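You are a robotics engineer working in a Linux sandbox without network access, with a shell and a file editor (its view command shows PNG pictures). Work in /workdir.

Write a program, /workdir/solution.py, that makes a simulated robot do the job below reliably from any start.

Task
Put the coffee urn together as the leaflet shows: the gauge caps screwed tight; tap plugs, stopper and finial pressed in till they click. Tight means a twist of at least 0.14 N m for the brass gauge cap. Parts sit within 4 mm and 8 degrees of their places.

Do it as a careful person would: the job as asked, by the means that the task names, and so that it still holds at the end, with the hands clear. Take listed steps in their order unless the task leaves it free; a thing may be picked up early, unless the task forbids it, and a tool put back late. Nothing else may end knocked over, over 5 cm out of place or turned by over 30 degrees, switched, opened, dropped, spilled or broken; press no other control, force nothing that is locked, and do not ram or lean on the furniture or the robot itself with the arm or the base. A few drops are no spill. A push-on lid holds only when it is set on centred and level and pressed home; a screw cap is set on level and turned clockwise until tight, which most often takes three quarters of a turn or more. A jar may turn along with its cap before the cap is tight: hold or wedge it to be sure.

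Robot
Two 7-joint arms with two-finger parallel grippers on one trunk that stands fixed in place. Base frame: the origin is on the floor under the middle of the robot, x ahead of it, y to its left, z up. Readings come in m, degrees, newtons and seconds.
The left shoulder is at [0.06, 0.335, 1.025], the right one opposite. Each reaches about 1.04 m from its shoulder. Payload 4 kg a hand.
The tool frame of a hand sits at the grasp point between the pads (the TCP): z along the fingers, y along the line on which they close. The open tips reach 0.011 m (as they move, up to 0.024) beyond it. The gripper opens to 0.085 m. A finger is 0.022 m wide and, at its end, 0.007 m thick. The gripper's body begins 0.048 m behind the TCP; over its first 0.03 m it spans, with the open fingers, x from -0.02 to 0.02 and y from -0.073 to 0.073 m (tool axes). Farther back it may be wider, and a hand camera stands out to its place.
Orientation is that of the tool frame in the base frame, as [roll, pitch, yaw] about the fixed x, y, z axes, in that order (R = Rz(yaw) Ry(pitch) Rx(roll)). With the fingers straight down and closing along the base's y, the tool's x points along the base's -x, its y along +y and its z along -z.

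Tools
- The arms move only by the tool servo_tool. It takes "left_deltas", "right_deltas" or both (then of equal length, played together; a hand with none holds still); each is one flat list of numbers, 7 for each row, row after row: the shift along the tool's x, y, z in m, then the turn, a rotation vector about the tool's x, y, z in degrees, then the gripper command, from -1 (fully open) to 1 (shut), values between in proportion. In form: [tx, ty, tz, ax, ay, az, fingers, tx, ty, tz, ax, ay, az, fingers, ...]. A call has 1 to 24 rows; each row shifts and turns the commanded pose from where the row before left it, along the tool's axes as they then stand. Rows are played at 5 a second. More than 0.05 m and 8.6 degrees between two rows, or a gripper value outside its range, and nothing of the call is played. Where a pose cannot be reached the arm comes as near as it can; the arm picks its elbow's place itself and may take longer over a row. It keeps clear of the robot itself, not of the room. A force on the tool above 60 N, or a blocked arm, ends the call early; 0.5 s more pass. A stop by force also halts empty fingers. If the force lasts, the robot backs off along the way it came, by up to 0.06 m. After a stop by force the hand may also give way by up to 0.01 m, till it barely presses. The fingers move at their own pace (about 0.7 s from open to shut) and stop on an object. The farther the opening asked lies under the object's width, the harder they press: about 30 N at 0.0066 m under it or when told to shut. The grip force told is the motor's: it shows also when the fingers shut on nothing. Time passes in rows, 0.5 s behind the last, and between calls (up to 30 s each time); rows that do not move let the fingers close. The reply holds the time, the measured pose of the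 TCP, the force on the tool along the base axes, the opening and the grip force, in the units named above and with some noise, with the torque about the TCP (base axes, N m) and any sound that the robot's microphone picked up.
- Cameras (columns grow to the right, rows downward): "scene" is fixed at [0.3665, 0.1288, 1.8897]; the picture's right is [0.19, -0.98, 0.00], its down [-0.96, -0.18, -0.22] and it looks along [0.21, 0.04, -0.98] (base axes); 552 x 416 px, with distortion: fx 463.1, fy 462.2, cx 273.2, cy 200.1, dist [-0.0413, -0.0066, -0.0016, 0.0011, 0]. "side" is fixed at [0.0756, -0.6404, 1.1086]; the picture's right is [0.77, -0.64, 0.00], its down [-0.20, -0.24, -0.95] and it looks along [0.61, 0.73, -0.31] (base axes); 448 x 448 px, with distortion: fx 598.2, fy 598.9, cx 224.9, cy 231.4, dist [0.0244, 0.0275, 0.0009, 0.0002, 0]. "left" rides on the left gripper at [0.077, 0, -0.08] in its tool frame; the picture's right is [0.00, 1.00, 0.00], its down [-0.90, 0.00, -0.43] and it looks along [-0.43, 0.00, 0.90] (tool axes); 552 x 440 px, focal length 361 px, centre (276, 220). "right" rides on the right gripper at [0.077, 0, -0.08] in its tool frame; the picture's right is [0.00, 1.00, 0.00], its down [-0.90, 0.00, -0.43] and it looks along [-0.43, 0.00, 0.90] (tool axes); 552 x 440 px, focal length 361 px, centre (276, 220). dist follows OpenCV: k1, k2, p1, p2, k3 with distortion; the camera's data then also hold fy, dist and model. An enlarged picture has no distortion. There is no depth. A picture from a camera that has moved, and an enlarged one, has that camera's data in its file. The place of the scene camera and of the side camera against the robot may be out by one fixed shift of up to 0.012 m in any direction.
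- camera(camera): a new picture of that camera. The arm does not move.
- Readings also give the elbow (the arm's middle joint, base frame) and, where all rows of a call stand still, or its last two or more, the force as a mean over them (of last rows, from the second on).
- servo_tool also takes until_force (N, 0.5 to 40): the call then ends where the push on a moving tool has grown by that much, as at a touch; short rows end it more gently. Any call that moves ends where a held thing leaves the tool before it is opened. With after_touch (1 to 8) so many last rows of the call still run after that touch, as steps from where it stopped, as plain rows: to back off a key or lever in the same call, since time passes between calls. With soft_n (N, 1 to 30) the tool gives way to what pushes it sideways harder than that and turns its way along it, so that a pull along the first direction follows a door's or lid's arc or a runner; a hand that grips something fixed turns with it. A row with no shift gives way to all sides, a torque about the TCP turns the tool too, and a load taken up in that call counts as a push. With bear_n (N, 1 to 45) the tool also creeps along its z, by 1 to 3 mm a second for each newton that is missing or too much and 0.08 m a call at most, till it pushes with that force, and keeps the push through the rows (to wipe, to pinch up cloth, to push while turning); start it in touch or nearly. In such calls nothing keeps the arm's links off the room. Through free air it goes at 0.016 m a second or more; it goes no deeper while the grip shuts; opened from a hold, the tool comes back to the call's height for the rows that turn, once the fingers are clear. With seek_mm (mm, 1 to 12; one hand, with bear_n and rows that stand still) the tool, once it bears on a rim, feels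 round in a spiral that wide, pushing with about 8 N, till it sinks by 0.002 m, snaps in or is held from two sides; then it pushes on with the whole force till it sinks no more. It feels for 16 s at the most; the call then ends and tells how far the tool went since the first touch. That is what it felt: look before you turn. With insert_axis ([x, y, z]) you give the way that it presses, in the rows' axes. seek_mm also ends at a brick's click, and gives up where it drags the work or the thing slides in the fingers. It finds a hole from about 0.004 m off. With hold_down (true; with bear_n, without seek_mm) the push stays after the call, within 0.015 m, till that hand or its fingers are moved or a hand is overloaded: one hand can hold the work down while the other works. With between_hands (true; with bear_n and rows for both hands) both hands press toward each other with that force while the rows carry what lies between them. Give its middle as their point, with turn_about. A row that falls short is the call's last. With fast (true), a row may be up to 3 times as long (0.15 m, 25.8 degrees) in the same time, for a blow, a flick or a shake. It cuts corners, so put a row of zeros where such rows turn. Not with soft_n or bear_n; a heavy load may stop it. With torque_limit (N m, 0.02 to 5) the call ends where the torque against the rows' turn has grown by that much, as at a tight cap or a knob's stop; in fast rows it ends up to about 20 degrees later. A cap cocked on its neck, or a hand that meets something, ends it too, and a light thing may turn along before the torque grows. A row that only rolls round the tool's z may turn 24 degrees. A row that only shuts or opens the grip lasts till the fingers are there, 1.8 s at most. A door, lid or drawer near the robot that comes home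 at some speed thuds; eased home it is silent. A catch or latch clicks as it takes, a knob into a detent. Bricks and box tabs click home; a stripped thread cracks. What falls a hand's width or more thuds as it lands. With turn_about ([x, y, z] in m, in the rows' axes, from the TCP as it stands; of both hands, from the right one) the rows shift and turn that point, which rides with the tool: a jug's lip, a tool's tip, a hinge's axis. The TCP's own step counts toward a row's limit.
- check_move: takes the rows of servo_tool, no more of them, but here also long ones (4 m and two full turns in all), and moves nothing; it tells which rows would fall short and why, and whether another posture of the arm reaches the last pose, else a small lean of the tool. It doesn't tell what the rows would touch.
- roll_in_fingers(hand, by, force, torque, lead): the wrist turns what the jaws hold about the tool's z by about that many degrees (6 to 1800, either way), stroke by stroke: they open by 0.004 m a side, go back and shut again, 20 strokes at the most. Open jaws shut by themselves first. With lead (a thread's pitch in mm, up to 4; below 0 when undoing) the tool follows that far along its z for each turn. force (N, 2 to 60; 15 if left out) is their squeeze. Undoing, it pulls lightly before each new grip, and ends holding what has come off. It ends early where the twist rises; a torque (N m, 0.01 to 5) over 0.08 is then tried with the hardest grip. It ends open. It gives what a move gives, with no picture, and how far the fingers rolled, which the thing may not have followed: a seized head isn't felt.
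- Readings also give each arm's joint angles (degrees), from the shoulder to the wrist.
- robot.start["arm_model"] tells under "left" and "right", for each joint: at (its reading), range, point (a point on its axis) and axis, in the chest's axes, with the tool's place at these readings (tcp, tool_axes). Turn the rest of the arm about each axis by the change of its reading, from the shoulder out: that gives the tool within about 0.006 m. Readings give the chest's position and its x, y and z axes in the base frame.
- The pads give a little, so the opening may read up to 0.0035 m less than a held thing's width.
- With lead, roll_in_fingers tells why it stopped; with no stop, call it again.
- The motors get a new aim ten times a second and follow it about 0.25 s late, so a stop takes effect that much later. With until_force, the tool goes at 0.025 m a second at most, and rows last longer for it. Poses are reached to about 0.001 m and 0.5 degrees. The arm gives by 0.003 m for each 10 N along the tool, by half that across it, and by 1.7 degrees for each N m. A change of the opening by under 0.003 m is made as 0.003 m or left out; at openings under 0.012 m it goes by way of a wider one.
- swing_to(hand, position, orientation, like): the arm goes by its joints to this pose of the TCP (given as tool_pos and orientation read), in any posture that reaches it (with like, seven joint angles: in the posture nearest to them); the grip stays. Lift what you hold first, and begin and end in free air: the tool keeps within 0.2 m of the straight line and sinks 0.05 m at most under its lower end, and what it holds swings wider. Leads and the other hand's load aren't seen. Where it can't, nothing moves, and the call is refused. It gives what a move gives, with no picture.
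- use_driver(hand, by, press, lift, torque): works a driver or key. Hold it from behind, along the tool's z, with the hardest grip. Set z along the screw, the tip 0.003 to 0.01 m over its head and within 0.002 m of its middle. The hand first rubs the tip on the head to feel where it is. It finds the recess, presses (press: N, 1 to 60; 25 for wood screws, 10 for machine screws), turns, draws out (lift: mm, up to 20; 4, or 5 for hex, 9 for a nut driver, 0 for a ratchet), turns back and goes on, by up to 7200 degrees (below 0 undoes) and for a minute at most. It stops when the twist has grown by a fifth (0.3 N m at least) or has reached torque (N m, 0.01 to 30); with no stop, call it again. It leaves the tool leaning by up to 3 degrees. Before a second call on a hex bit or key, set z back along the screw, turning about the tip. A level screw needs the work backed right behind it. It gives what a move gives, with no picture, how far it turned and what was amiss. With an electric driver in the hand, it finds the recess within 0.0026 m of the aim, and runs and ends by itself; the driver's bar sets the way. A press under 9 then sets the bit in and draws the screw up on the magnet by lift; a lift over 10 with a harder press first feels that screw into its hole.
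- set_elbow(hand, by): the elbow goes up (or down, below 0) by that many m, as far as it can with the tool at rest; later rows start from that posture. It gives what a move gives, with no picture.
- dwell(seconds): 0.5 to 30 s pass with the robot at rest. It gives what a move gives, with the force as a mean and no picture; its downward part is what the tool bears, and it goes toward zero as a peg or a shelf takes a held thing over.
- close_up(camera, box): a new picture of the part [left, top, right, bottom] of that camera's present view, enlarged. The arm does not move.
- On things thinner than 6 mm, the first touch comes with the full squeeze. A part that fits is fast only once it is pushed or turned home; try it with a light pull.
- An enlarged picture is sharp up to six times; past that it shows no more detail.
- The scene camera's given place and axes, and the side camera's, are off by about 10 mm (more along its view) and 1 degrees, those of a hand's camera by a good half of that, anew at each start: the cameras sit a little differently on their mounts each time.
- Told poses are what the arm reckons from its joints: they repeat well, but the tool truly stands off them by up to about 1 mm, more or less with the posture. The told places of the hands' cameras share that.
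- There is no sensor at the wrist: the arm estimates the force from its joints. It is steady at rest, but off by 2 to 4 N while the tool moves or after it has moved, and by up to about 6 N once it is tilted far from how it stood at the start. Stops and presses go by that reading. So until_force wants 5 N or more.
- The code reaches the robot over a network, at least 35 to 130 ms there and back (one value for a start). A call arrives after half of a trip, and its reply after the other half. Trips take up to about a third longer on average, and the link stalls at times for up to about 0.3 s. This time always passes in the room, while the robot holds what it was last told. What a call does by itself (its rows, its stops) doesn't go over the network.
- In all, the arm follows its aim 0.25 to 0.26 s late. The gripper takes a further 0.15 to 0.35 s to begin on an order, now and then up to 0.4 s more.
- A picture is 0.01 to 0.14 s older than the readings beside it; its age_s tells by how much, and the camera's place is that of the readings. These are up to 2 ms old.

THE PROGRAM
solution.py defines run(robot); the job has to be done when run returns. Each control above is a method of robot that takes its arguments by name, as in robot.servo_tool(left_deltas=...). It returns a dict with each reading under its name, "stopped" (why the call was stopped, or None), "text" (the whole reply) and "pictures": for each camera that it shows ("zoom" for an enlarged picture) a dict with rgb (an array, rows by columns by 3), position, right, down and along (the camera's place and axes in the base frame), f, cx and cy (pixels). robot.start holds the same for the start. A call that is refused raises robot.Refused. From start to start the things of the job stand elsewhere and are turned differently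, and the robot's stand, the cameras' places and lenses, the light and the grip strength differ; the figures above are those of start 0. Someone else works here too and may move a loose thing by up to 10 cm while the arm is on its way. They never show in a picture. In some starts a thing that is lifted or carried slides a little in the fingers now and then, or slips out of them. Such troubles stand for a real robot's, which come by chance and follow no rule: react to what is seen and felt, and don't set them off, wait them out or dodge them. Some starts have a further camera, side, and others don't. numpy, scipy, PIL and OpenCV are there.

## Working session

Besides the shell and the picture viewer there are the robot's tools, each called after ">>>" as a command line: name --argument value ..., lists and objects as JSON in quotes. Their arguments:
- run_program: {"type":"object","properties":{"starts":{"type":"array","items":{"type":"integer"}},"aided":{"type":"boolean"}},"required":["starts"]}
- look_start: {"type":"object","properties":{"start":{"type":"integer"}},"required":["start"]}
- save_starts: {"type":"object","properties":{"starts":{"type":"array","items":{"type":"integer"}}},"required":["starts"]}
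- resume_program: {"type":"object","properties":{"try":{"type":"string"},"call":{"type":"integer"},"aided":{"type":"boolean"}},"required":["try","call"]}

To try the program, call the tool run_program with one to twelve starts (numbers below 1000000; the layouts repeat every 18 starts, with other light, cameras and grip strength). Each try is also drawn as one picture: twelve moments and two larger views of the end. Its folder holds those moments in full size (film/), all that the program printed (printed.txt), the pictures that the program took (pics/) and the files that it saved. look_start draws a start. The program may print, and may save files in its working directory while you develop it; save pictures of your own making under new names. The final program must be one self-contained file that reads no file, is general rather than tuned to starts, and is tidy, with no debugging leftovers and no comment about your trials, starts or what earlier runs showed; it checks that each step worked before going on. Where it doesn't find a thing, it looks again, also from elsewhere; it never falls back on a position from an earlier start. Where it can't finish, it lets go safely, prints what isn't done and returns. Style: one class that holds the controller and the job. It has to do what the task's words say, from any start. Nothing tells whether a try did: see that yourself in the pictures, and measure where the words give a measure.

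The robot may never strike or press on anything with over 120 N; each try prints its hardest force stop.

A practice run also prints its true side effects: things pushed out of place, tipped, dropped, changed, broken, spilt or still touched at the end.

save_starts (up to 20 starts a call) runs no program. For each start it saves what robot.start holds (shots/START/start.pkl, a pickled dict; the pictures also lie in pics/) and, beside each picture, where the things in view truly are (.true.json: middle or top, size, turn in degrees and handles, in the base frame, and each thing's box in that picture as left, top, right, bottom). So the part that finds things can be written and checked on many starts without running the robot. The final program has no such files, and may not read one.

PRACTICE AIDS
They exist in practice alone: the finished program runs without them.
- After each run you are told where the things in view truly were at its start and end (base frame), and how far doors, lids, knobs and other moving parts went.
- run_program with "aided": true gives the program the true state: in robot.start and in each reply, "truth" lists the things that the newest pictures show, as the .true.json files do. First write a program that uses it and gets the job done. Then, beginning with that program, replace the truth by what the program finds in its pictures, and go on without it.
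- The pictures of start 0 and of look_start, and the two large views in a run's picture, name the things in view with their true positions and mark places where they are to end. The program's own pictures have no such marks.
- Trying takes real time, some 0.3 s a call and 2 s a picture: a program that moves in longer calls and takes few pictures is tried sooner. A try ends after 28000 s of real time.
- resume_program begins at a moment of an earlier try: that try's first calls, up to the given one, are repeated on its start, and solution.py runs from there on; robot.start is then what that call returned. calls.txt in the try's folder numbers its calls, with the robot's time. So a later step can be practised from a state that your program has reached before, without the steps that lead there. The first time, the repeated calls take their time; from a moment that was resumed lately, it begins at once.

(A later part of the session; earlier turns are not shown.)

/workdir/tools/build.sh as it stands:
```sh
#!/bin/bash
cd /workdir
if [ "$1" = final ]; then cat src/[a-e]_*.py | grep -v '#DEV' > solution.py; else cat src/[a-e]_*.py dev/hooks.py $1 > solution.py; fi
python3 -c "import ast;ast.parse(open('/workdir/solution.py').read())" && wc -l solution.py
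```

>>> run_program --starts '[181,182,183,184,185,186,187,188,189,190]'

```text
start 181: the program ran to its end; ended at 1060 s after 621 calls; force stops 0; side effects: none; picture: runs/071_start181/film.png
truly, at the start (base frame, m): inner coffee pot middle [0.876, 0.182, 0.78], turned -89.0 degrees; brass filter basket middle [0.776, 0.385, 0.75], turned -89.0 degrees; water spreader middle [0.655, 0.482, 0.733], turned -78.0 degrees; domed urn lid middle [0.763, -0.241, 0.765], turned -94.0 degrees; urn drip tray middle [0.542, 0.284, 0.73], turned -100.0 degrees; black drip grid middle [0.641, 0.293, 0.734], turned -91.0 degrees; gauge glass middle [0.639, -0.094, 0.777], turned -95.0 degrees; orange gauge seal middle [0.621, -0.035, 0.724], turned -85.0 degrees; gauge glass middle [0.635, -0.141, 0.777], turned -95.0 degrees; orange gauge seal middle [0.538, -0.106, 0.724], turned -99.0 degrees; brass finial middle [0.789, -0.045, 0.738], turned -83.0 degrees; brass gauge cap middle [0.547, -0.154, 0.734], turned -95.0 degrees; blue tap plug middle [0.631, -0.191, 0.748], turned -95.0 degrees; brass gauge cap middle [0.511, -0.222, 0.734], turned -93.0 degrees; red tap plug middle [0.626, -0.247, 0.748], turned -95.0 degrees; black filler stopper middle [0.554, -0.304, 0.734], turned -91.0 degrees
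truly, at the end (base frame, m): inner coffee pot middle [0.717, 0.111, 0.87], turned -106.0 degrees; brass filter basket middle [0.716, 0.109, 0.915], turned -104.0 degrees; water spreader middle [0.717, 0.11, 0.936], turned -107.0 degrees; domed urn lid middle [0.716, 0.11, 0.955], turned -78.0 degrees; urn drip tray middle [0.566, 0.109, 0.734], turned -90.0 degrees; black drip grid middle [0.566, 0.109, 0.742], turned -90.0 degrees; gauge glass middle [0.623, 0.15, 0.875], turned -81.0 degrees; orange gauge seal middle [0.623, 0.15, 0.919], turned -81.0 degrees; gauge glass middle [0.623, 0.069, 0.875], turned -90.0 degrees; orange gauge seal middle [0.623, 0.07, 0.919], turned -90.0 degrees; brass finial middle [0.716, 0.11, 1.009], turned -100.0 degrees; brass gauge cap middle [0.623, 0.15, 0.92], turned -64.0 degrees; blue tap plug middle [0.567, 0.15, 0.831], turned -90.0 degrees; brass gauge cap middle [0.623, 0.07, 0.92], turned -48.0 degrees; red tap plug middle [0.567, 0.07, 0.831], turned -90.0 degrees; black filler stopper middle [0.717, 0.011, 0.908], turned -61.0 degrees
Trying again: the seal got stuck on the end of the glass.
Trying again: the seal has to be taken anew.
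Trying again: the seal got stuck on the end of the glass.
Trying again: the seal has to be taken anew.
The coffee urn is put together.

start 182: the program ran to its end; ended at 904 s after 517 calls; force stops 0; side effects: none; picture: runs/071_start182/film.png
truly, at the start (base frame, m): inner coffee pot middle [0.77, 0.292, 0.78], turned -79.0 degrees; brass filter basket middle [0.727, 0.444, 0.75], turned -88.0 degrees; water spreader middle [0.555, 0.441, 0.733], turned -91.0 degrees; domed urn lid middle [0.877, -0.22, 0.765], turned -84.0 degrees; urn drip tray middle [0.545, 0.302, 0.73], turned -88.0 degrees; black drip grid middle [0.646, 0.277, 0.734], turned -91.0 degrees; gauge glass middle [0.637, -0.046, 0.777], turned -85.0 degrees; orange gauge seal middle [0.564, -0.053, 0.724], turned -100.0 degrees; gauge glass middle [0.641, -0.093, 0.777], turned -85.0 degrees; orange gauge seal middle [0.504, -0.082, 0.724], turned -85.0 degrees; brass finial middle [0.714, -0.048, 0.738], turned -71.0 degrees; brass gauge cap middle [0.534, -0.146, 0.734], turned -122.0 degrees; blue tap plug middle [0.645, -0.143, 0.748], turned -85.0 degrees; brass gauge cap middle [0.518, -0.198, 0.734], turned -104.0 degrees; red tap plug middle [0.65, -0.199, 0.748], turned -85.0 degrees; black filler stopper middle [0.572, -0.203, 0.734], turned -105.0 degrees
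truly, at the end (base frame, m): inner coffee pot middle [0.717, 0.109, 0.87], turned -95.0 degrees; brass filter basket middle [0.718, 0.11, 0.915], turned -117.0 degrees; water spreader middle [0.717, 0.109, 0.936], turned -121.0 degrees; domed urn lid middle [0.718, 0.11, 0.955], turned -69.0 degrees; urn drip tray middle [0.566, 0.11, 0.734], turned -90.0 degrees; black drip grid middle [0.567, 0.109, 0.742], turned -90.0 degrees; gauge glass middle [0.623, 0.07, 0.875], turned -75.0 degrees; orange gauge seal middle [0.623, 0.07, 0.919], turned -106.0 degrees; gauge glass middle [0.623, 0.15, 0.875], turned -60.0 degrees; orange gauge seal middle [0.623, 0.15, 0.919], turned -60.0 degrees; brass finial middle [0.718, 0.11, 1.009], turned -72.0 degrees; brass gauge cap middle [0.623, 0.15, 0.92], turned -91.0 degrees; blue tap plug middle [0.567, 0.15, 0.831], turned -89.0 degrees; brass gauge cap middle [0.623, 0.07, 0.92], turned -74.0 degrees; red tap plug middle [0.567, 0.07, 0.831], turned -91.0 degrees; black filler stopper middle [0.717, 0.011, 0.908], turned -14.0 degrees
The coffee urn is put together.

start 183: the program ran to its end; ended at 919 s after 535 calls; force stops 0; side effects: none; picture: runs/071_start183/film.png
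truly, at the start (base frame, m): inner coffee pot middle [0.767, 0.283, 0.78], turned -97.0 degrees; brass filter basket middle [0.746, 0.465, 0.75], turned -83.0 degrees; water spreader middle [0.554, 0.45, 0.733], turned -66.0 degrees; domed urn lid middle [0.847, -0.133, 0.765], turned -87.0 degrees; urn drip tray middle [0.553, 0.281, 0.73], turned -93.0 degrees; black drip grid middle [0.645, 0.3, 0.734], turned -90.0 degrees; gauge glass middle [0.651, -0.047, 0.777], turned -89.0 degrees; orange gauge seal middle [0.56, -0.052, 0.724], turned -119.0 degrees; gauge glass middle [0.652, -0.094, 0.777], turned -89.0 degrees; orange gauge seal middle [0.519, -0.081, 0.724], turned -83.0 degrees; brass finial middle [0.712, -0.086, 0.738], turned -114.0 degrees; brass gauge cap middle [0.533, -0.16, 0.734], turned -80.0 degrees; blue tap plug middle [0.652, -0.144, 0.748], turned -89.0 degrees; brass gauge cap middle [0.653, -0.276, 0.734], turned -96.0 degrees; red tap plug middle [0.653, -0.2, 0.748], turned -89.0 degrees; black filler stopper middle [0.524, -0.211, 0.734], turned -90.0 degrees
truly, at the end (base frame, m): inner coffee pot middle [0.717, 0.109, 0.87], turned -111.0 degrees; brass filter basket middle [0.717, 0.11, 0.915], turned -111.0 degrees; water spreader middle [0.717, 0.11, 0.936], turned -96.0 degrees; domed urn lid middle [0.718, 0.11, 0.955], turned -72.0 degrees; urn drip tray middle [0.566, 0.11, 0.734], turned -90.0 degrees; black drip grid middle [0.567, 0.109, 0.742], turned -91.0 degrees; gauge glass middle [0.623, 0.15, 0.875], turned -76.0 degrees; orange gauge seal middle [0.623, 0.15, 0.919], turned -106.0 degrees; gauge glass middle [0.623, 0.07, 0.875], turned -79.0 degrees; orange gauge seal middle [0.623, 0.07, 0.919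], turned -91.0 degrees; brass finial middle [0.718, 0.11, 1.009], turned -102.0 degrees; brass gauge cap middle [0.623, 0.07, 0.92], turned -61.0 degrees; blue tap plug middle [0.567, 0.15, 0.831], turned -90.0 degrees; brass gauge cap middle [0.623, 0.15, 0.92], turned -67.0 degrees; red tap plug middle [0.567, 0.07, 0.831], turned -92.0 degrees; black filler stopper middle [0.717, 0.011, 0.908], turned 15.0 degrees
Trying again: the tray is not where it was.
Trying again: swing_to was refused: it found no way there; nothing moved.
The coffee urn is put together.

start 184: the program ran to its end; ended at 897 s after 515 calls; force stops 0; side effects: none; picture: runs/071_start184/film.png
truly, at the start (base frame, m): inner coffee pot middle [0.764, 0.279, 0.78], turned -90.0 degrees; brass filter basket middle [0.765, 0.427, 0.75], turned -98.0 degrees; water spreader middle [0.563, 0.498, 0.733], turned -76.0 degrees; domed urn lid middle [0.85, -0.247, 0.765], turned -62.0 degrees; urn drip tray middle [0.543, 0.313, 0.73], turned -82.0 degrees; black drip grid middle [0.647, 0.304, 0.734], turned -94.0 degrees; gauge glass middle [0.606, -0.133, 0.777], turned -89.0 degrees; orange gauge seal middle [0.512, -0.062, 0.724], turned -86.0 degrees; gauge glass middle [0.607, -0.18, 0.777], turned -89.0 degrees; orange gauge seal middle [0.548, -0.124, 0.724], turned -64.0 degrees; brass finial middle [0.593, -0.077, 0.738], turned -74.0 degrees; brass gauge cap middle [0.665, -0.201, 0.734], turned -108.0 degrees; blue tap plug middle [0.608, -0.23, 0.748], turned -89.0 degrees; brass gauge cap middle [0.536, -0.234, 0.734], turned -99.0 degrees; red tap plug middle [0.608, -0.286, 0.748], turned -89.0 degrees; black filler stopper middle [0.519,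 -0.287, 0.734], turned -91.0 degrees
truly, at the end (base frame, m): inner coffee pot middle [0.718, 0.109, 0.87], turned -106.0 degrees; brass filter basket middle [0.716, 0.109, 0.915], turned -128.0 degrees; water spreader middle [0.717, 0.11, 0.936], turned -107.0 degrees; domed urn lid middle [0.717, 0.11, 0.955], turned -33.0 degrees; urn drip tray middle [0.566, 0.109, 0.734], turned -90.0 degrees; black drip grid middle [0.567, 0.109, 0.742], turned -90.0 degrees; gauge glass middle [0.623, 0.07, 0.875], turned -75.0 degrees; orange gauge seal middle [0.623, 0.149, 0.919], turned -75.0 degrees; gauge glass middle [0.623, 0.149, 0.875], turned -59.0 degrees; orange gauge seal middle [0.623, 0.07, 0.919], turned -73.0 degrees; brass finial middle [0.717, 0.11, 1.009], turned -105.0 degrees; brass gauge cap middle [0.623, 0.15, 0.92], turned -79.0 degrees; blue tap plug middle [0.567, 0.15, 0.831], turned -91.0 degrees; brass gauge cap middle [0.623, 0.07, 0.92], turned -69.0 degrees; red tap plug middle [0.567, 0.07, 0.831], turned -93.0 degrees; black filler stopper middle [0.717, 0.011, 0.908], turned 30.0 degrees
The coffee urn is put together.

start 185: the program ran to its end; ended at 1439 s after 854 calls; force stops 0; side effects: none; picture: runs/071_start185/film.png
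truly, at the start (base frame, m): inner coffee pot middle [0.769, 0.302, 0.78], turned -85.0 degrees; brass filter basket middle [0.716, 0.489, 0.75], turned -117.0 degrees; water spreader middle [0.564, 0.444, 0.733], turned -74.0 degrees; domed urn lid middle [0.869, -0.16, 0.765], turned -66.0 degrees; urn drip tray middle [0.541, 0.278, 0.73], turned -93.0 degrees; black drip grid middle [0.649, 0.281, 0.734], turned -86.0 degrees; gauge glass middle [0.64, -0.14, 0.777], turned -99.0 degrees; orange gauge seal middle [0.563, -0.053, 0.724], turned -104.0 degrees; gauge glass middle [0.632, -0.186, 0.777], turned -99.0 degrees; orange gauge seal middle [0.541, -0.136, 0.724], turned -74.0 degrees; brass finial middle [0.736, -0.083, 0.738], turned -107.0 degrees; brass gauge cap middle [0.645, -0.064, 0.734], turned -58.0 degrees; blue tap plug middle [0.624, -0.235, 0.748], turned -99.0 degrees; brass gauge cap middle [0.545, -0.201, 0.734], turned -94.0 degrees; red tap plug middle [0.615, -0.291, 0.748], turned -99.0 degrees; black filler stopper middle [0.556, -0.317, 0.734], turned -105.0 degrees
truly, at the end (base frame, m): inner coffee pot middle [0.718, 0.109, 0.87], turned -101.0 degrees; brass filter basket middle [0.717, 0.111, 0.915], turned -147.0 degrees; water spreader middle [0.717, 0.113, 0.936], turned -104.0 degrees; domed urn lid middle [0.718, 0.111, 0.955], turned 91.0 degrees; urn drip tray middle [0.565, 0.11, 0.734], turned -90.0 degrees; black drip grid middle [0.564, 0.111, 0.742], turned -90.0 degrees; gauge glass middle [0.623, 0.149, 0.875], turned -75.0 degrees; orange gauge seal middle [0.623, 0.149, 0.919], turned -105.0 degrees; gauge glass middle [0.623, 0.069, 0.875], turned -92.0 degrees; orange gauge seal middle [0.623,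 0.069, 0.919], turned -61.0 degrees; brass finial middle [0.718, 0.111, 1.009], turned 44.0 degrees; brass gauge cap middle [0.623, 0.069, 0.92], turned -47.0 degrees; blue tap plug middle [0.567, 0.149, 0.831], turned -91.0 degrees; brass gauge cap middle [0.623, 0.149, 0.92], turned -82.0 degrees; red tap plug middle [0.567, 0.069, 0.831], turned -90.0 degrees; black filler stopper middle [0.717, 0.011, 0.908], turned -83.0 degrees
Trying again: the seal got stuck on the end of the glass.
Trying again: the seal has to be taken anew.
Trying again: the lid is not where it was.
Trying again: the lid is not to be seen where it was.
Trying again: the lid hangs askew in the fingers.
Trying again: the left hand did not get where it should: stopped in row 10 (left hand): the held thing left the tool; the commanded pose is now the measured one.
Trying again: the lid has slipped out of the fingers.
Trying again: the finial has to be taken anew.
Trying again: the finial has slipped out of the fingers.
Trying again: the lid is not to be seen where it was.
The coffee urn is put together.

start 186: the program ran to its end; ended at 1005 s after 574 calls; force stops 0; side effects: none; picture: runs/071_start186/film.png
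truly, at the start (base frame, m): inner coffee pot middle [0.763, 0.29, 0.78], turned -84.0 degrees; brass filter basket middle [0.767, 0.482, 0.75], turned -89.0 degrees; water spreader middle [0.569, 0.508, 0.733], turned -118.0 degrees; domed urn lid middle [0.859, -0.139, 0.765], turned -94.0 degrees; urn drip tray middle [0.542, 0.329, 0.73], turned -91.0 degrees; black drip grid middle [0.642, 0.287, 0.734], turned -86.0 degrees; gauge glass middle [0.621, -0.125, 0.777], turned -84.0 degrees; orange gauge seal middle [0.552, -0.045, 0.724], turned -95.0 degrees; gauge glass middle [0.625, -0.172, 0.777], turned -84.0 degrees; orange gauge seal middle [0.516, -0.041, 0.724], turned -92.0 degrees; brass finial middle [0.619, -0.045, 0.738], turned -61.0 degrees; brass gauge cap middle [0.509, -0.095, 0.734], turned -92.0 degrees; blue tap plug middle [0.63, -0.222, 0.748], turned -84.0 degrees; brass gauge cap middle [0.561, -0.214, 0.734], turned -92.0 degrees; red tap plug middle [0.636, -0.278, 0.748], turned -84.0 degrees; black filler stopper middle [0.565, -0.311, 0.734], turned -89.0 degrees
truly, at the end (base frame, m): inner coffee pot middle [0.717, 0.11, 0.87], turned -101.0 degrees; brass filter basket middle [0.717, 0.11, 0.915], turned -119.0 degrees; water spreader middle [0.716, 0.11, 0.936], turned -149.0 degrees; domed urn lid middle [0.717, 0.11, 0.955], turned -79.0 degrees; urn drip tray middle [0.567, 0.11, 0.734], turned -90.0 degrees; black drip grid middle [0.567, 0.11, 0.742], turned -90.0 degrees; gauge glass middle [0.624, 0.15, 0.875], turned -60.0 degrees; orange gauge seal middle [0.623, 0.07, 0.919], turned -119.0 degrees; gauge glass middle [0.623, 0.07, 0.875], turned -74.0 degrees; orange gauge seal middle [0.623, 0.15, 0.919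], turned -106.0 degrees; brass finial middle [0.717, 0.11, 1.009], turned -62.0 degrees; brass gauge cap middle [0.623, 0.07, 0.92], turned -78.0 degrees; blue tap plug middle [0.567, 0.15, 0.831], turned -91.0 degrees; brass gauge cap middle [0.623, 0.15, 0.92], turned -62.0 degrees; red tap plug middle [0.567, 0.07, 0.831], turned -89.0 degrees; black filler stopper middle [0.717, 0.011, 0.908], turned 16.0 degrees
Trying again: the seal got stuck on the end of the glass.
Trying again: the seal has to be taken anew.
Trying again: the seal is not where it was.
The coffee urn is put together.

start 187: the program ran to its end; ended at 949 s after 550 calls; force stops 0; side effects: none; picture: runs/071_start187/film.png
truly, at the start (base frame, m): inner coffee pot middle [0.769, 0.314, 0.78], turned -92.0 degrees; brass filter basket middle [0.717, 0.501, 0.75], turned -75.0 degrees; water spreader middle [0.555, 0.46, 0.733], turned -81.0 degrees; domed urn lid middle [0.848, -0.194, 0.765], turned -63.0 degrees; urn drip tray middle [0.554, 0.287, 0.73], turned -96.0 degrees; black drip grid middle [0.649, 0.285, 0.734], turned -90.0 degrees; gauge glass middle [0.609, -0.112, 0.777], turned -78.0 degrees; orange gauge seal middle [0.528, -0.037, 0.724], turned -118.0 degrees; gauge glass middle [0.619, -0.158, 0.777], turned -78.0 degrees; orange gauge seal middle [0.575, -0.05, 0.724], turned -90.0 degrees; brass finial middle [0.75, -0.043, 0.738], turned -70.0 degrees; brass gauge cap middle [0.538, -0.138, 0.734], turned -89.0 degrees; blue tap plug middle [0.63, -0.207, 0.748], turned -78.0 degrees; brass gauge cap middle [0.545, -0.183, 0.734], turned -82.0 degrees; red tap plug middle [0.642, -0.261, 0.748], turned -78.0 degrees; black filler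 stopper middle [0.531, -0.257, 0.734], turned -73.0 degrees
truly, at the end (base frame, m): inner coffee pot middle [0.717, 0.11, 0.87], turned -108.0 degrees; brass filter basket middle [0.718, 0.11, 0.915], turned -106.0 degrees; water spreader middle [0.718, 0.11, 0.936], turned -111.0 degrees; domed urn lid middle [0.716, 0.109, 0.955], turned -48.0 degrees; urn drip tray middle [0.566, 0.108, 0.734], turned -90.0 degrees; black drip grid middle [0.567, 0.109, 0.742], turned -90.0 degrees; gauge glass middle [0.623, 0.15, 0.875], turned -60.0 degrees; orange gauge seal middle [0.623, 0.15, 0.919], turned -105.0 degrees; gauge glass middle [0.623, 0.07, 0.875], turned -60.0 degrees; orange gauge seal middle [0.623, 0.07, 0.919], turned -74.0 degrees; brass finial middle [0.716, 0.109, 1.009], turned -84.0 degrees; brass gauge cap middle [0.623, 0.15, 0.92], turned -104.0 degrees; blue tap plug middle [0.567, 0.15, 0.831], turned -90.0 degrees; brass gauge cap middle [0.623, 0.07, 0.92], turned -68.0 degrees; red tap plug middle [0.567, 0.069, 0.831], turned -90.0 degrees; black filler stopper middle [0.717, 0.011, 0.908], turned 31.0 degrees
Trying again: the tray has slipped out of the fingers.
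The coffee urn is put together.

start 188: the program ran to its end; ended at 906 s after 538 calls; force stops 0; side effects: none; picture: runs/071_start188/film.png
truly, at the start (base frame, m): inner coffee pot middle [0.823, 0.293, 0.78], turned -86.0 degrees; brass filter basket middle [0.755, 0.476, 0.75], turned -88.0 degrees; water spreader middle [0.562, 0.452, 0.733], turned -114.0 degrees; domed urn lid middle [0.835, -0.16, 0.765], turned -78.0 degrees; urn drip tray middle [0.546, 0.305, 0.73], turned -85.0 degrees; black drip grid middle [0.693, 0.281, 0.734], turned -101.0 degrees; gauge glass middle [0.626, -0.119, 0.777], turned -87.0 degrees; orange gauge seal middle [0.51, -0.063, 0.724], turned -103.0 degrees; gauge glass middle [0.629, -0.166, 0.777], turned -87.0 degrees; orange gauge seal middle [0.596, -0.05, 0.724], turned -78.0 degrees; brass finial middle [0.726, -0.046, 0.738], turned -88.0 degrees; brass gauge cap middle [0.673, -0.045, 0.734], turned -116.0 degrees; blue tap plug middle [0.631, -0.216, 0.748], turned -87.0 degrees; brass gauge cap middle [0.534, -0.138, 0.734], turned -62.0 degrees; red tap plug middle [0.635, -0.272, 0.748], turned -87.0 degrees; black filler stopper middle [0.519, -0.238, 0.734], turned -110.0 degrees
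truly, at the end (base frame, m): inner coffee pot middle [0.717, 0.11, 0.87], turned -102.0 degrees; brass filter basket middle [0.717, 0.109, 0.915], turned -130.0 degrees; water spreader middle [0.718, 0.109, 0.936], turned -145.0 degrees; domed urn lid middle [0.718, 0.11, 0.955], turned -63.0 degrees; urn drip tray middle [0.566, 0.11, 0.734], turned -90.0 degrees; black drip grid middle [0.567, 0.109, 0.742], turned -90.0 degrees; gauge glass middle [0.623, 0.07, 0.875], turned -75.0 degrees; orange gauge seal middle [0.623, 0.15, 0.919], turned -108.0 degrees; gauge glass middle [0.622, 0.149, 0.875], turned -60.0 degrees; orange gauge seal middle [0.623, 0.07, 0.919], turned -90.0 degrees; brass finial middle [0.718, 0.11, 1.009], turned -87.0 degrees; brass gauge cap middle [0.623, 0.07, 0.92], turned -71.0 degrees; blue tap plug middle [0.567, 0.15, 0.831], turned -90.0 degrees; brass gauge cap middle [0.623, 0.15, 0.92], turned -49.0 degrees; red tap plug middle [0.567, 0.07, 0.831], turned -91.0 degrees; black filler stopper middle [0.717, 0.011, 0.908], turned -95.0 degrees
Trying again: the basket has slipped out of the fingers.
The coffee urn is put together.

start 189: the program ran to its end; ended at 979 s after 543 calls; force stops 0; side effects: none; picture: runs/071_start189/film.png
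truly, at the start (base frame, m): inner coffee pot middle [0.892, 0.181, 0.78], turned -109.0 degrees; brass filter basket middle [0.739, 0.495, 0.75], turned -88.0 degrees; water spreader middle [0.598, 0.432, 0.733], turned -101.0 degrees; domed urn lid middle [0.754, -0.252, 0.765], turned -92.0 degrees; urn drip tray middle [0.549, 0.292, 0.73], turned -88.0 degrees; black drip grid middle [0.722, 0.32, 0.734], turned -65.0 degrees; gauge glass middle [0.621, -0.101, 0.777], turned -93.0 degrees; orange gauge seal middle [0.552, -0.04, 0.724], turned -90.0 degrees; gauge glass middle [0.618, -0.147, 0.777], turned -93.0 degrees; orange gauge seal middle [0.653, -0.045, 0.724], turned -109.0 degrees; brass finial middle [0.833, -0.039, 0.738], turned -72.0 degrees; brass gauge cap middle [0.598, -0.04, 0.734], turned -74.0 degrees; blue tap plug middle [0.615, -0.197, 0.748], turned -93.0 degrees; brass gauge cap middle [0.533, -0.178, 0.734], turned -64.0 degrees; red tap plug middle [0.612, -0.253, 0.748], turned -93.0 degrees; black filler stopper middle [0.571, -0.315, 0.734], turned -85.0 degrees
truly, at the end (base frame, m): inner coffee pot middle [0.717, 0.11, 0.87], turned -129.0 degrees; brass filter basket middle [0.716, 0.109, 0.915], turned -118.0 degrees; water spreader middle [0.717, 0.11, 0.936], turned -130.0 degrees; domed urn lid middle [0.717, 0.109, 0.955], turned -61.0 degrees; urn drip tray middle [0.566, 0.11, 0.734], turned -90.0 degrees; black drip grid middle [0.566, 0.11, 0.742], turned -90.0 degrees; gauge glass middle [0.623, 0.15, 0.875], turned -75.0 degrees; orange gauge seal middle [0.623, 0.15, 0.919], turned -75.0 degrees; gauge glass middle [0.623, 0.07, 0.875], turned -76.0 degrees; orange gauge seal middle [0.623, 0.07, 0.919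], turned -120.0 degrees; brass finial middle [0.717, 0.109, 1.009], turned -55.0 degrees; brass gauge cap middle [0.623, 0.07, 0.92], turned -88.0 degrees; blue tap plug middle [0.567, 0.15, 0.831], turned -90.0 degrees; brass gauge cap middle [0.623, 0.15, 0.92], turned -33.0 degrees; red tap plug middle [0.567, 0.07, 0.831], turned -91.0 degrees; black filler stopper middle [0.717, 0.011, 0.908], turned 20.0 degrees
Trying again: the fingers did not get round the basket.
The coffee urn is put together.

start 190: the program ran to its end; ended at 1037 s after 594 calls; force stops 0; side effects: none; picture: runs/071_start190/film.png
truly, at the start (base frame, m): inner coffee pot middle [0.772, 0.288, 0.78], turned -89.0 degrees; brass filter basket middle [0.717, 0.455, 0.75], turned -104.0 degrees; water spreader middle [0.571, 0.436, 0.733], turned -111.0 degrees; domed urn lid middle [0.875, -0.152, 0.765], turned -76.0 degrees; urn drip tray middle [0.549, 0.293, 0.73], turned -90.0 degrees; black drip grid middle [0.645, 0.294, 0.734], turned -84.0 degrees; gauge glass middle [0.611, -0.095, 0.777], turned -77.0 degrees; orange gauge seal middle [0.567, -0.032, 0.724], turned -79.0 degrees; gauge glass middle [0.621, -0.141, 0.777], turned -77.0 degrees; orange gauge seal middle [0.635, -0.031, 0.724], turned -83.0 degrees; brass finial middle [0.705, -0.051, 0.738], turned -66.0 degrees; brass gauge cap middle [0.515, -0.166, 0.734], turned -85.0 degrees; blue tap plug middle [0.632, -0.19, 0.748], turned -77.0 degrees; brass gauge cap middle [0.521, -0.234, 0.734], turned -92.0 degrees; red tap plug middle [0.644, -0.244, 0.748], turned -77.0 degrees; black filler stopper middle [0.673, -0.309, 0.734], turned -116.0 degrees
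truly, at the end (base frame, m): inner coffee pot middle [0.717, 0.111, 0.87], turned -104.0 degrees; brass filter basket middle [0.717, 0.11, 0.915], turned -119.0 degrees; water spreader middle [0.718, 0.11, 0.936], turned -141.0 degrees; domed urn lid middle [0.717, 0.109, 0.955], turned -62.0 degrees; urn drip tray middle [0.567, 0.109, 0.734], turned -90.0 degrees; black drip grid middle [0.568, 0.109, 0.742], turned -90.0 degrees; gauge glass middle [0.624, 0.15, 0.875], turned -59.0 degrees; orange gauge seal middle [0.623, 0.15, 0.919], turned -29.0 degrees; gauge glass middle [0.623, 0.07, 0.875], turned -39.0 degrees; brass finial middle [0.717, 0.109, 1.009], turned -67.0 degrees; brass gauge cap middle [0.623, 0.15, 0.92], turned -73.0 degrees; blue tap plug middle [0.567, 0.15, 0.831], turned -91.0 degrees; brass gauge cap middle [0.623, 0.07, 0.92], turned -92.0 degrees; red tap plug middle [0.567, 0.07, 0.831], turned -90.0 degrees; black filler stopper middle [0.717, 0.011, 0.908], turned -41.0 degrees; gauge glass rest middle [0.627, -0.168, 0.732], turned -77.0 degrees
Trying again: the seal got stuck on the end of the glass.
Trying again: the seal has to be taken anew.
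Trying again: the fingers did not get round the seal.
The coffee urn is put together.
```

```bash
cd /workdir; ls runs/071_start190; ls runs/071_start190/pics | wc -l; ls runs/071_start190/pics | sed -n '130,260p' | grep png | tr '\n' ' '; awk '{print $1,$2,$4}' runs/071_start190/calls.txt | sed -n '225,345p' | awk '{printf "%s:%s:%s ",$1,int($2),substr($3,1,4)}'
```

```text
calls.txt
film
film.png
pics
printed.txt
solution.py
352
207_right.png 212_right.png 216_right.png 218_right.png 226_right.png 228_right.png 231_right.png 234_right.png 239_right.png 243_right.png 245_right.png 254_right.png 256_right.png 259_right.png 262_right.png 267_right.png 271_right.png 273_right.png 289_right.png 297_right.png 298_zoom.png 299_zoom.png 300_zoom.png 301_zoom.png 302_zoom.png 303_zoom.png 304_zoom.png 308_right.png 309_zoom.png 312_right.png 320_right.png 321_zoom.png 323_zoom.png 324_zoom.png 325_zoom.png 326_zoom.png 327_zoom.png 328_zoom.png 331_right.png 332_zoom.png 336_left.png 342_left.png 345_left.png 347_left.png 358_left.png 361_left.png 366_right.png 369_right.png 374_right.png 377_right.png 380_right.png 390_right.png 392_right.png 395_right.png 398_right.png 404_right.png 407_right.png 409_right.png 415_right.png 417_right.png 422_left.png 436_right.png 439_right.png 444_right.png 447_right.png 449_right.png 225:339:serv 226:339:came 227:341:chec 228:344:serv 229:345:came 230:346:serv 231:348:serv 232:349:serv 233:351:serv 234:351:came 235:351:chec 236:355:serv 237:355:came 238:357:serv 239:357:came 240:359:serv 241:360:serv 242:361:serv 243:364:serv 244:365:serv 245:367:serv 246:368:serv 247:369:serv 248:370:serv 249:372:serv 250:373:serv 251:374:serv 252:375:serv 253:377:serv 254:377:came 255:377:chec 256:382:serv 257:384:serv 258:386:serv 259:387:serv 260:387:chec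 261:391:serv 262:392:came 263:393:clos 264:393:clos 265:393:clos 266:393:clos 267:393:clos 268:394:clos 269:394:clos 270:394:chec 271:396:serv 272:397:came 273:397:clos 274:400:chec 275:404:serv 276:404:came 277:406:serv 278:407:serv 279:409:serv 280:410:serv 281:412:serv 282:412:chec 283:416:serv 284:417:came 285:418:clos 286:418:clos 287:418:clos 288:418:clos 289:418:clos 290:419:clos 291:419:clos 292:419:chec 293:421:serv 294:422:came 295:422:clos 296:429:swin 297:429:chec 298:434:serv 299:434:came 300:435:serv 301:437:serv 302:439:serv 303:441:serv 304:441:came 305:441:chec 306:446:serv 307:446:came 308:448:serv 309:448:came 310:449:serv 311:450:serv 312:451:serv 313:454:serv 314:455:serv 315:456:serv 316:458:serv 317:459:serv 318:460:serv 319:462:serv 320:462:came 321:464:serv 322:464:came 323:466:serv 324:468:swin 325:469:chec 326:471:serv 327:471:came 328:472:chec 329:476:serv 330:476:came 331:477:serv 332:479:serv 333:480:serv 334:482:serv 335:482:came 336:483:chec 337:487:serv 338:487:came 339:489:serv 340:489:came 341:490:serv 342:491:serv 343:493:serv 344:495:serv 345:496:serv 
```

View /workdir/runs/071_start190/film.png

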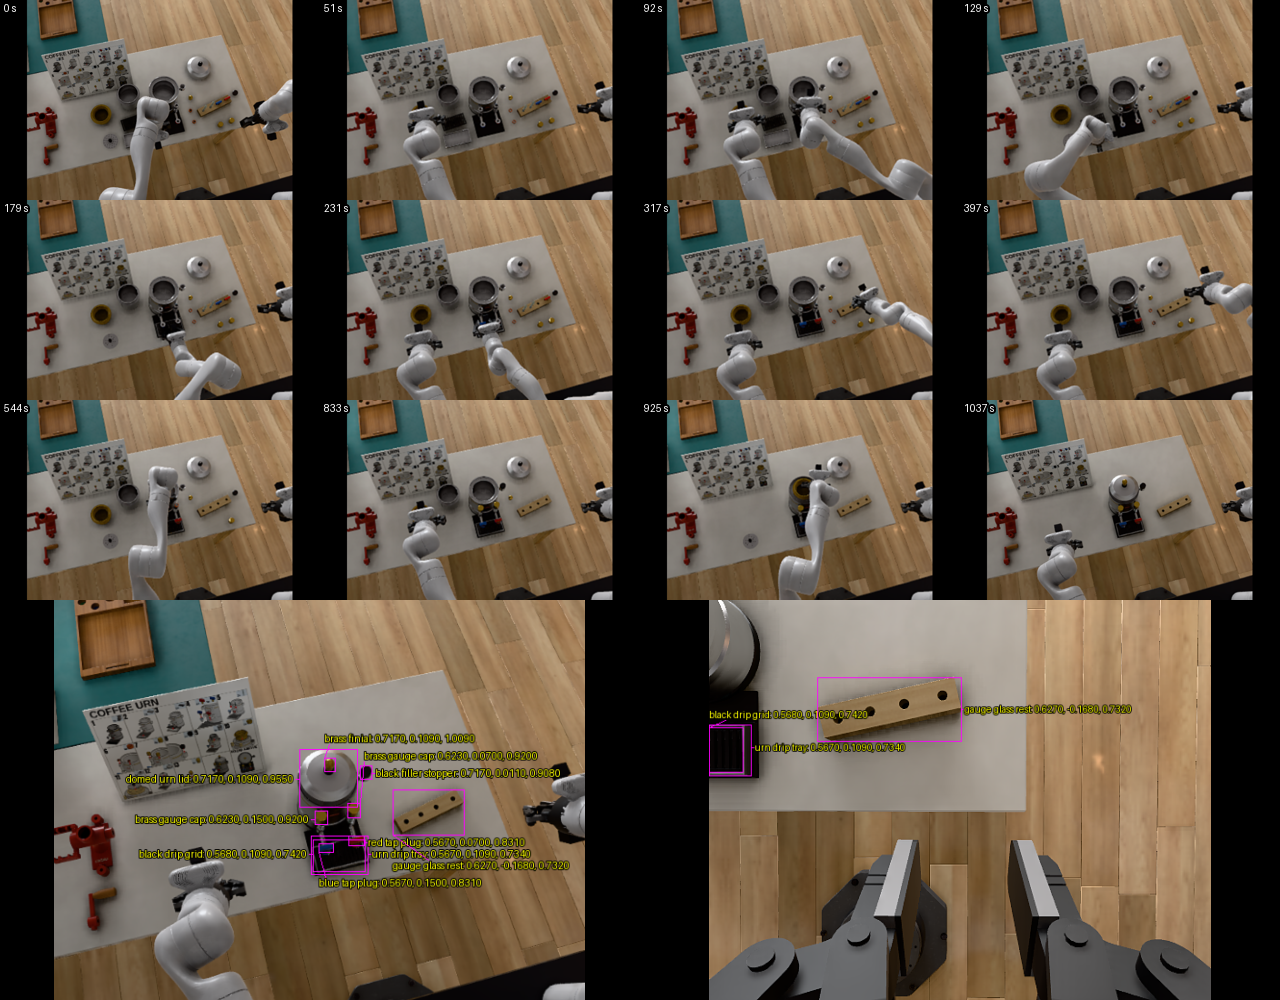

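```bash
cd /workdir; cat > tools/pp.py <<'E'
import sys,glob,cv2,numpy as np,os
run=sys.argv[1]; names=[a for a in sys.argv[2:] if '=' not in a]; o=dict(a.split('=') for a in sys.argv[2:] if '=' in a)
c=int(o.get('c',5)); s=float(o.get('s',.5)); fs=[]
al=sorted(glob.glob(f'/workdir/runs/{run}/pics/*.png'),key=lambda f:int(os.path.basename(f).split('_')[0]))
for n in names:
    a,b=(map(int,n.split(':')) if ':' in n else (int(n),int(n)))
    fs+=[f for f in al if a<=int(os.path.basename(f).split('_')[0])<=b and (':' not in n or 'zoom' not in f)]
ims=[]
for f in fs:
    im=cv2.resize(cv2.imread(f),(int(552*s),int(440*s)),interpolation=cv2.INTER_AREA); cv2.putText(im,os.path.basename(f)[:-4],(2,12),0,.4,(0,255,255)); ims.append(im)
ims+=[ims[0]*0]*(-len(ims)%c); cv2.imwrite('/workdir/v/a.png',np.vstack([np.hstack(ims[i:i+c]) for i in range(0,len(ims),c)]))
E
python3 tools/pp.py 071_start190 267:400 c=6 s=0.45
```

```text
(no output)
```

View /workdir/v/a.png

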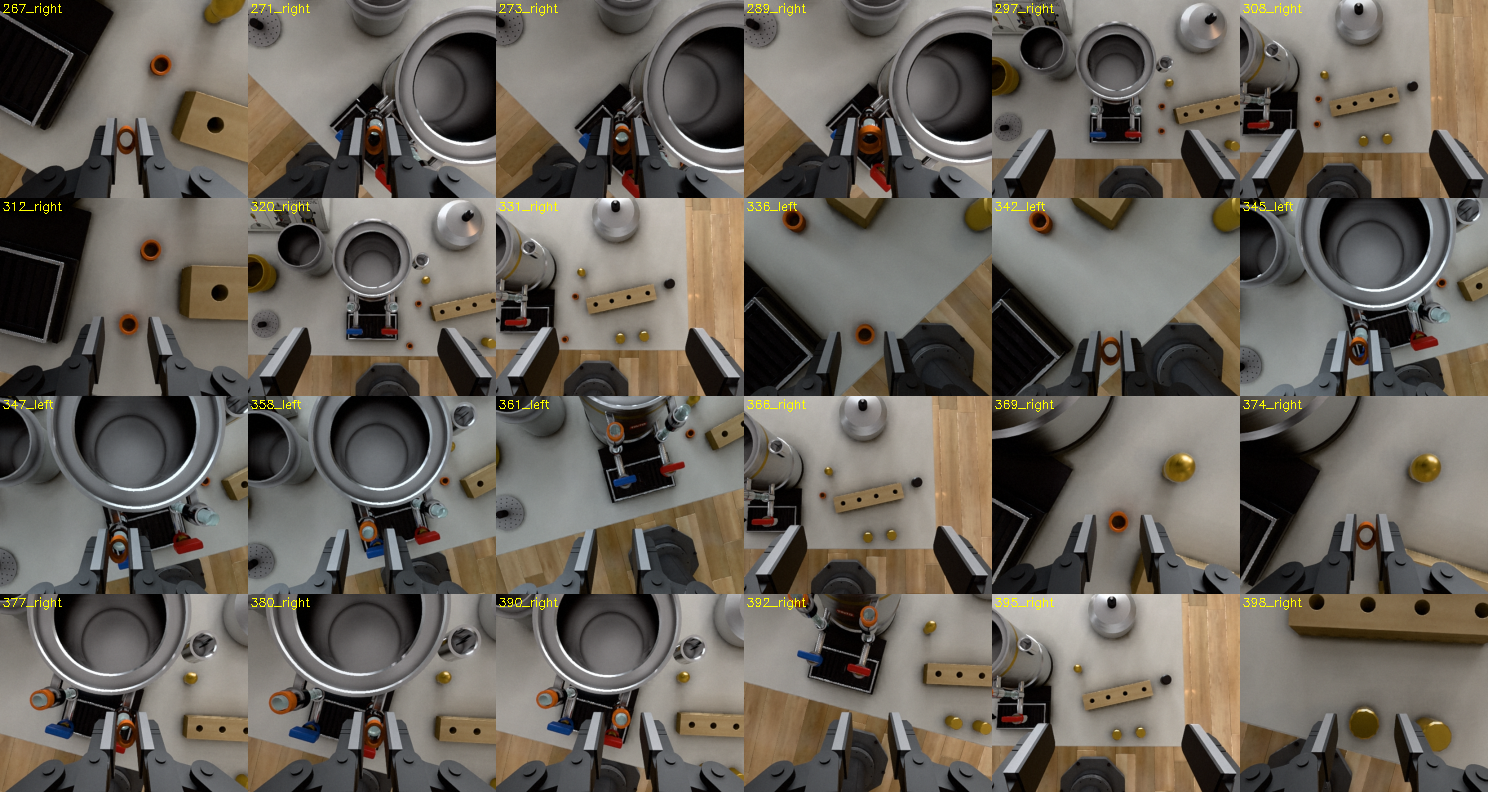

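```bash
cd /workdir; python3 tools/pp.py 071_start190 404:480 c=6 s=0.45; ls runs/071_start190/film; cat runs/071_start190/printed.txt | tail -5
```

```text
00_0s.png
01_51s.png
02_92s.png
03_129s.png
04_179s.png
05_231s.png
06_317s.png
07_397s.png
08_544s.png
09_833s.png
10_925s.png
11_1037s.png
Trying again: the seal got stuck on the end of the glass.
Trying again: the seal has to be taken anew.
Trying again: the fingers did not get round the seal.
The coffee urn is put together.
```

View /workdir/v/a.png

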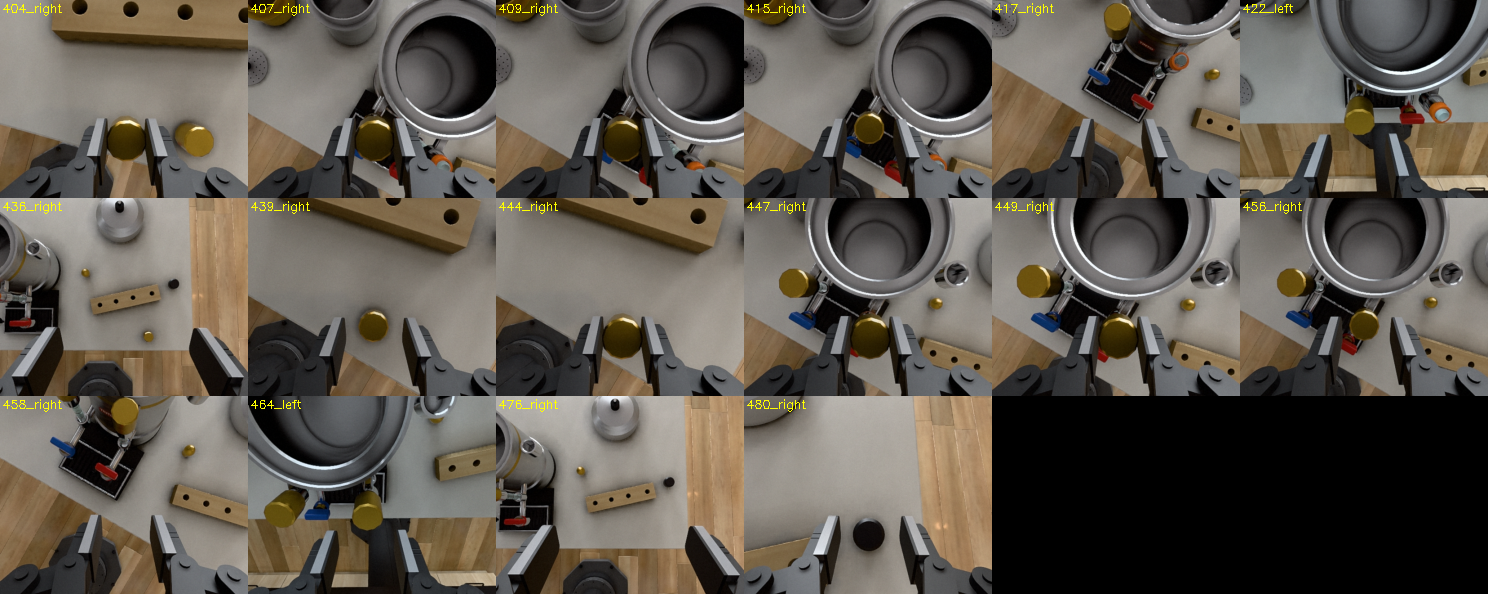

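```bash
cd /workdir; ls runs/071_start185/pics | grep png | grep -v zoom | awk -F_ '$1>590' | tr '\n' ' '; python3 tools/pp.py 071_start185 600:760 c=8 s=0.35
```

```text
593_right.png 597_right.png 602_right.png 608_right.png 610_right.png 618_right.png 629_right.png 631_right.png 634_right.png 637_right.png 642_right.png 645_right.png 653_right.png 655_right.png 660_left.png 666_left.png 667_left.png 670_left.png 673_left.png 679_left.png 683_left.png 687_left.png 692_left.png 695_left.png 697_left.png 704_left.png 706_left.png 712_right.png 719_right.png 723_right.png 728_right.png 736_right.png 742_right.png 746_right.png 750_right.png 758_right.png 762_right.png 768_left.png 773_left.png 777_left.png 784_left.png 788_left.png 792_right.png 798_right.png 803_right.png 809_right.png 812_right.png 818_right.png 822_right.png 827_right.png 831_right.png 840_right.png 842_right.png 847_left.png 853_left.png 856_left.png 858_left.png 865_left.png 867_left.png 872_right.png 879_right.png 884_right.png 889_right.png 895_right.png 897_right.png 906_right.png 908_right.png 
```

View /workdir/v/a.png

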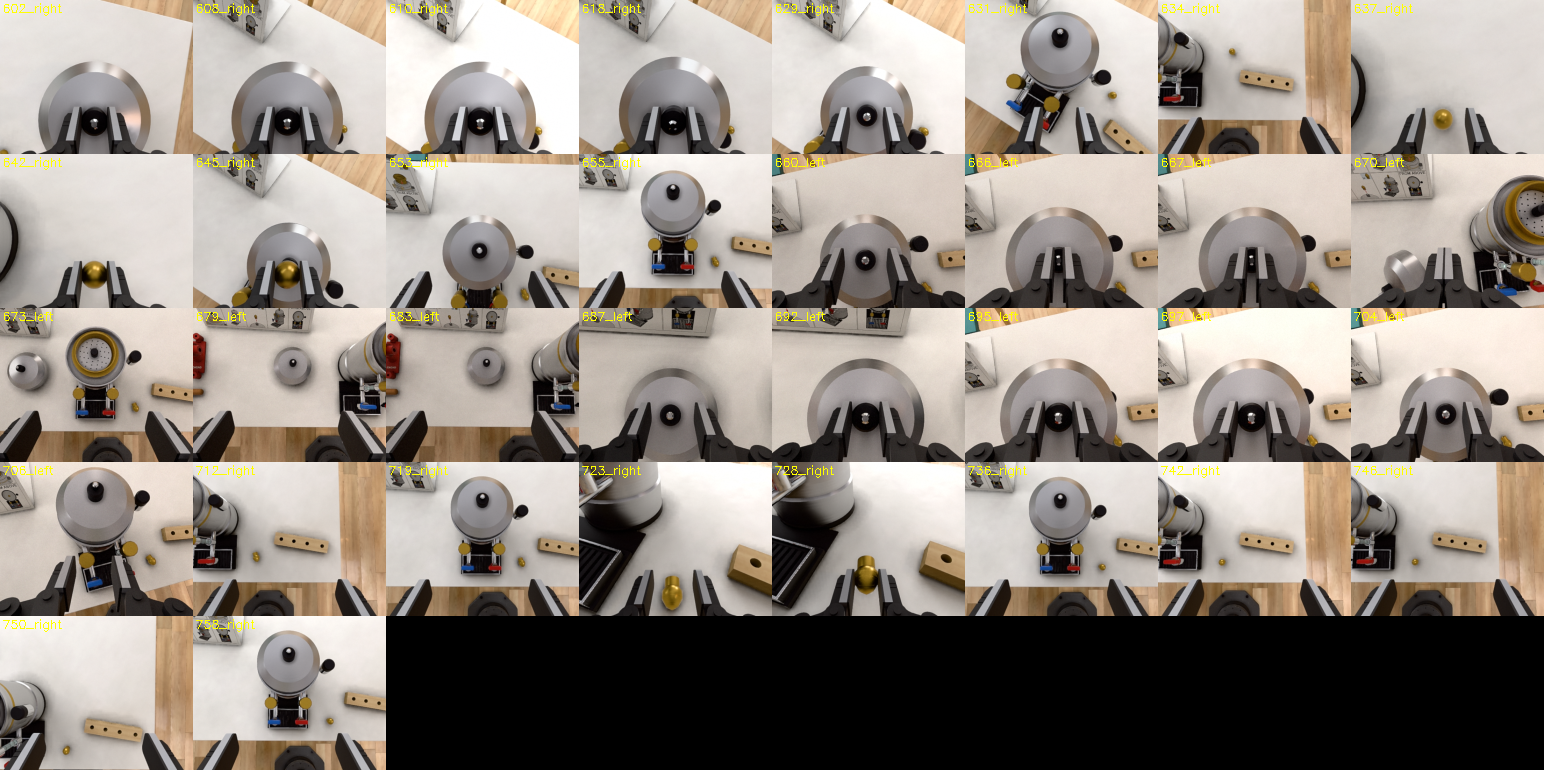

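```bash
cd /workdir; python3 tools/pp.py 071_start185 610 618 629 645 653 831 840 842 884 889 895 897 c=4 s=0.65; tools/build.sh
```

```text
1982 solution.py
```

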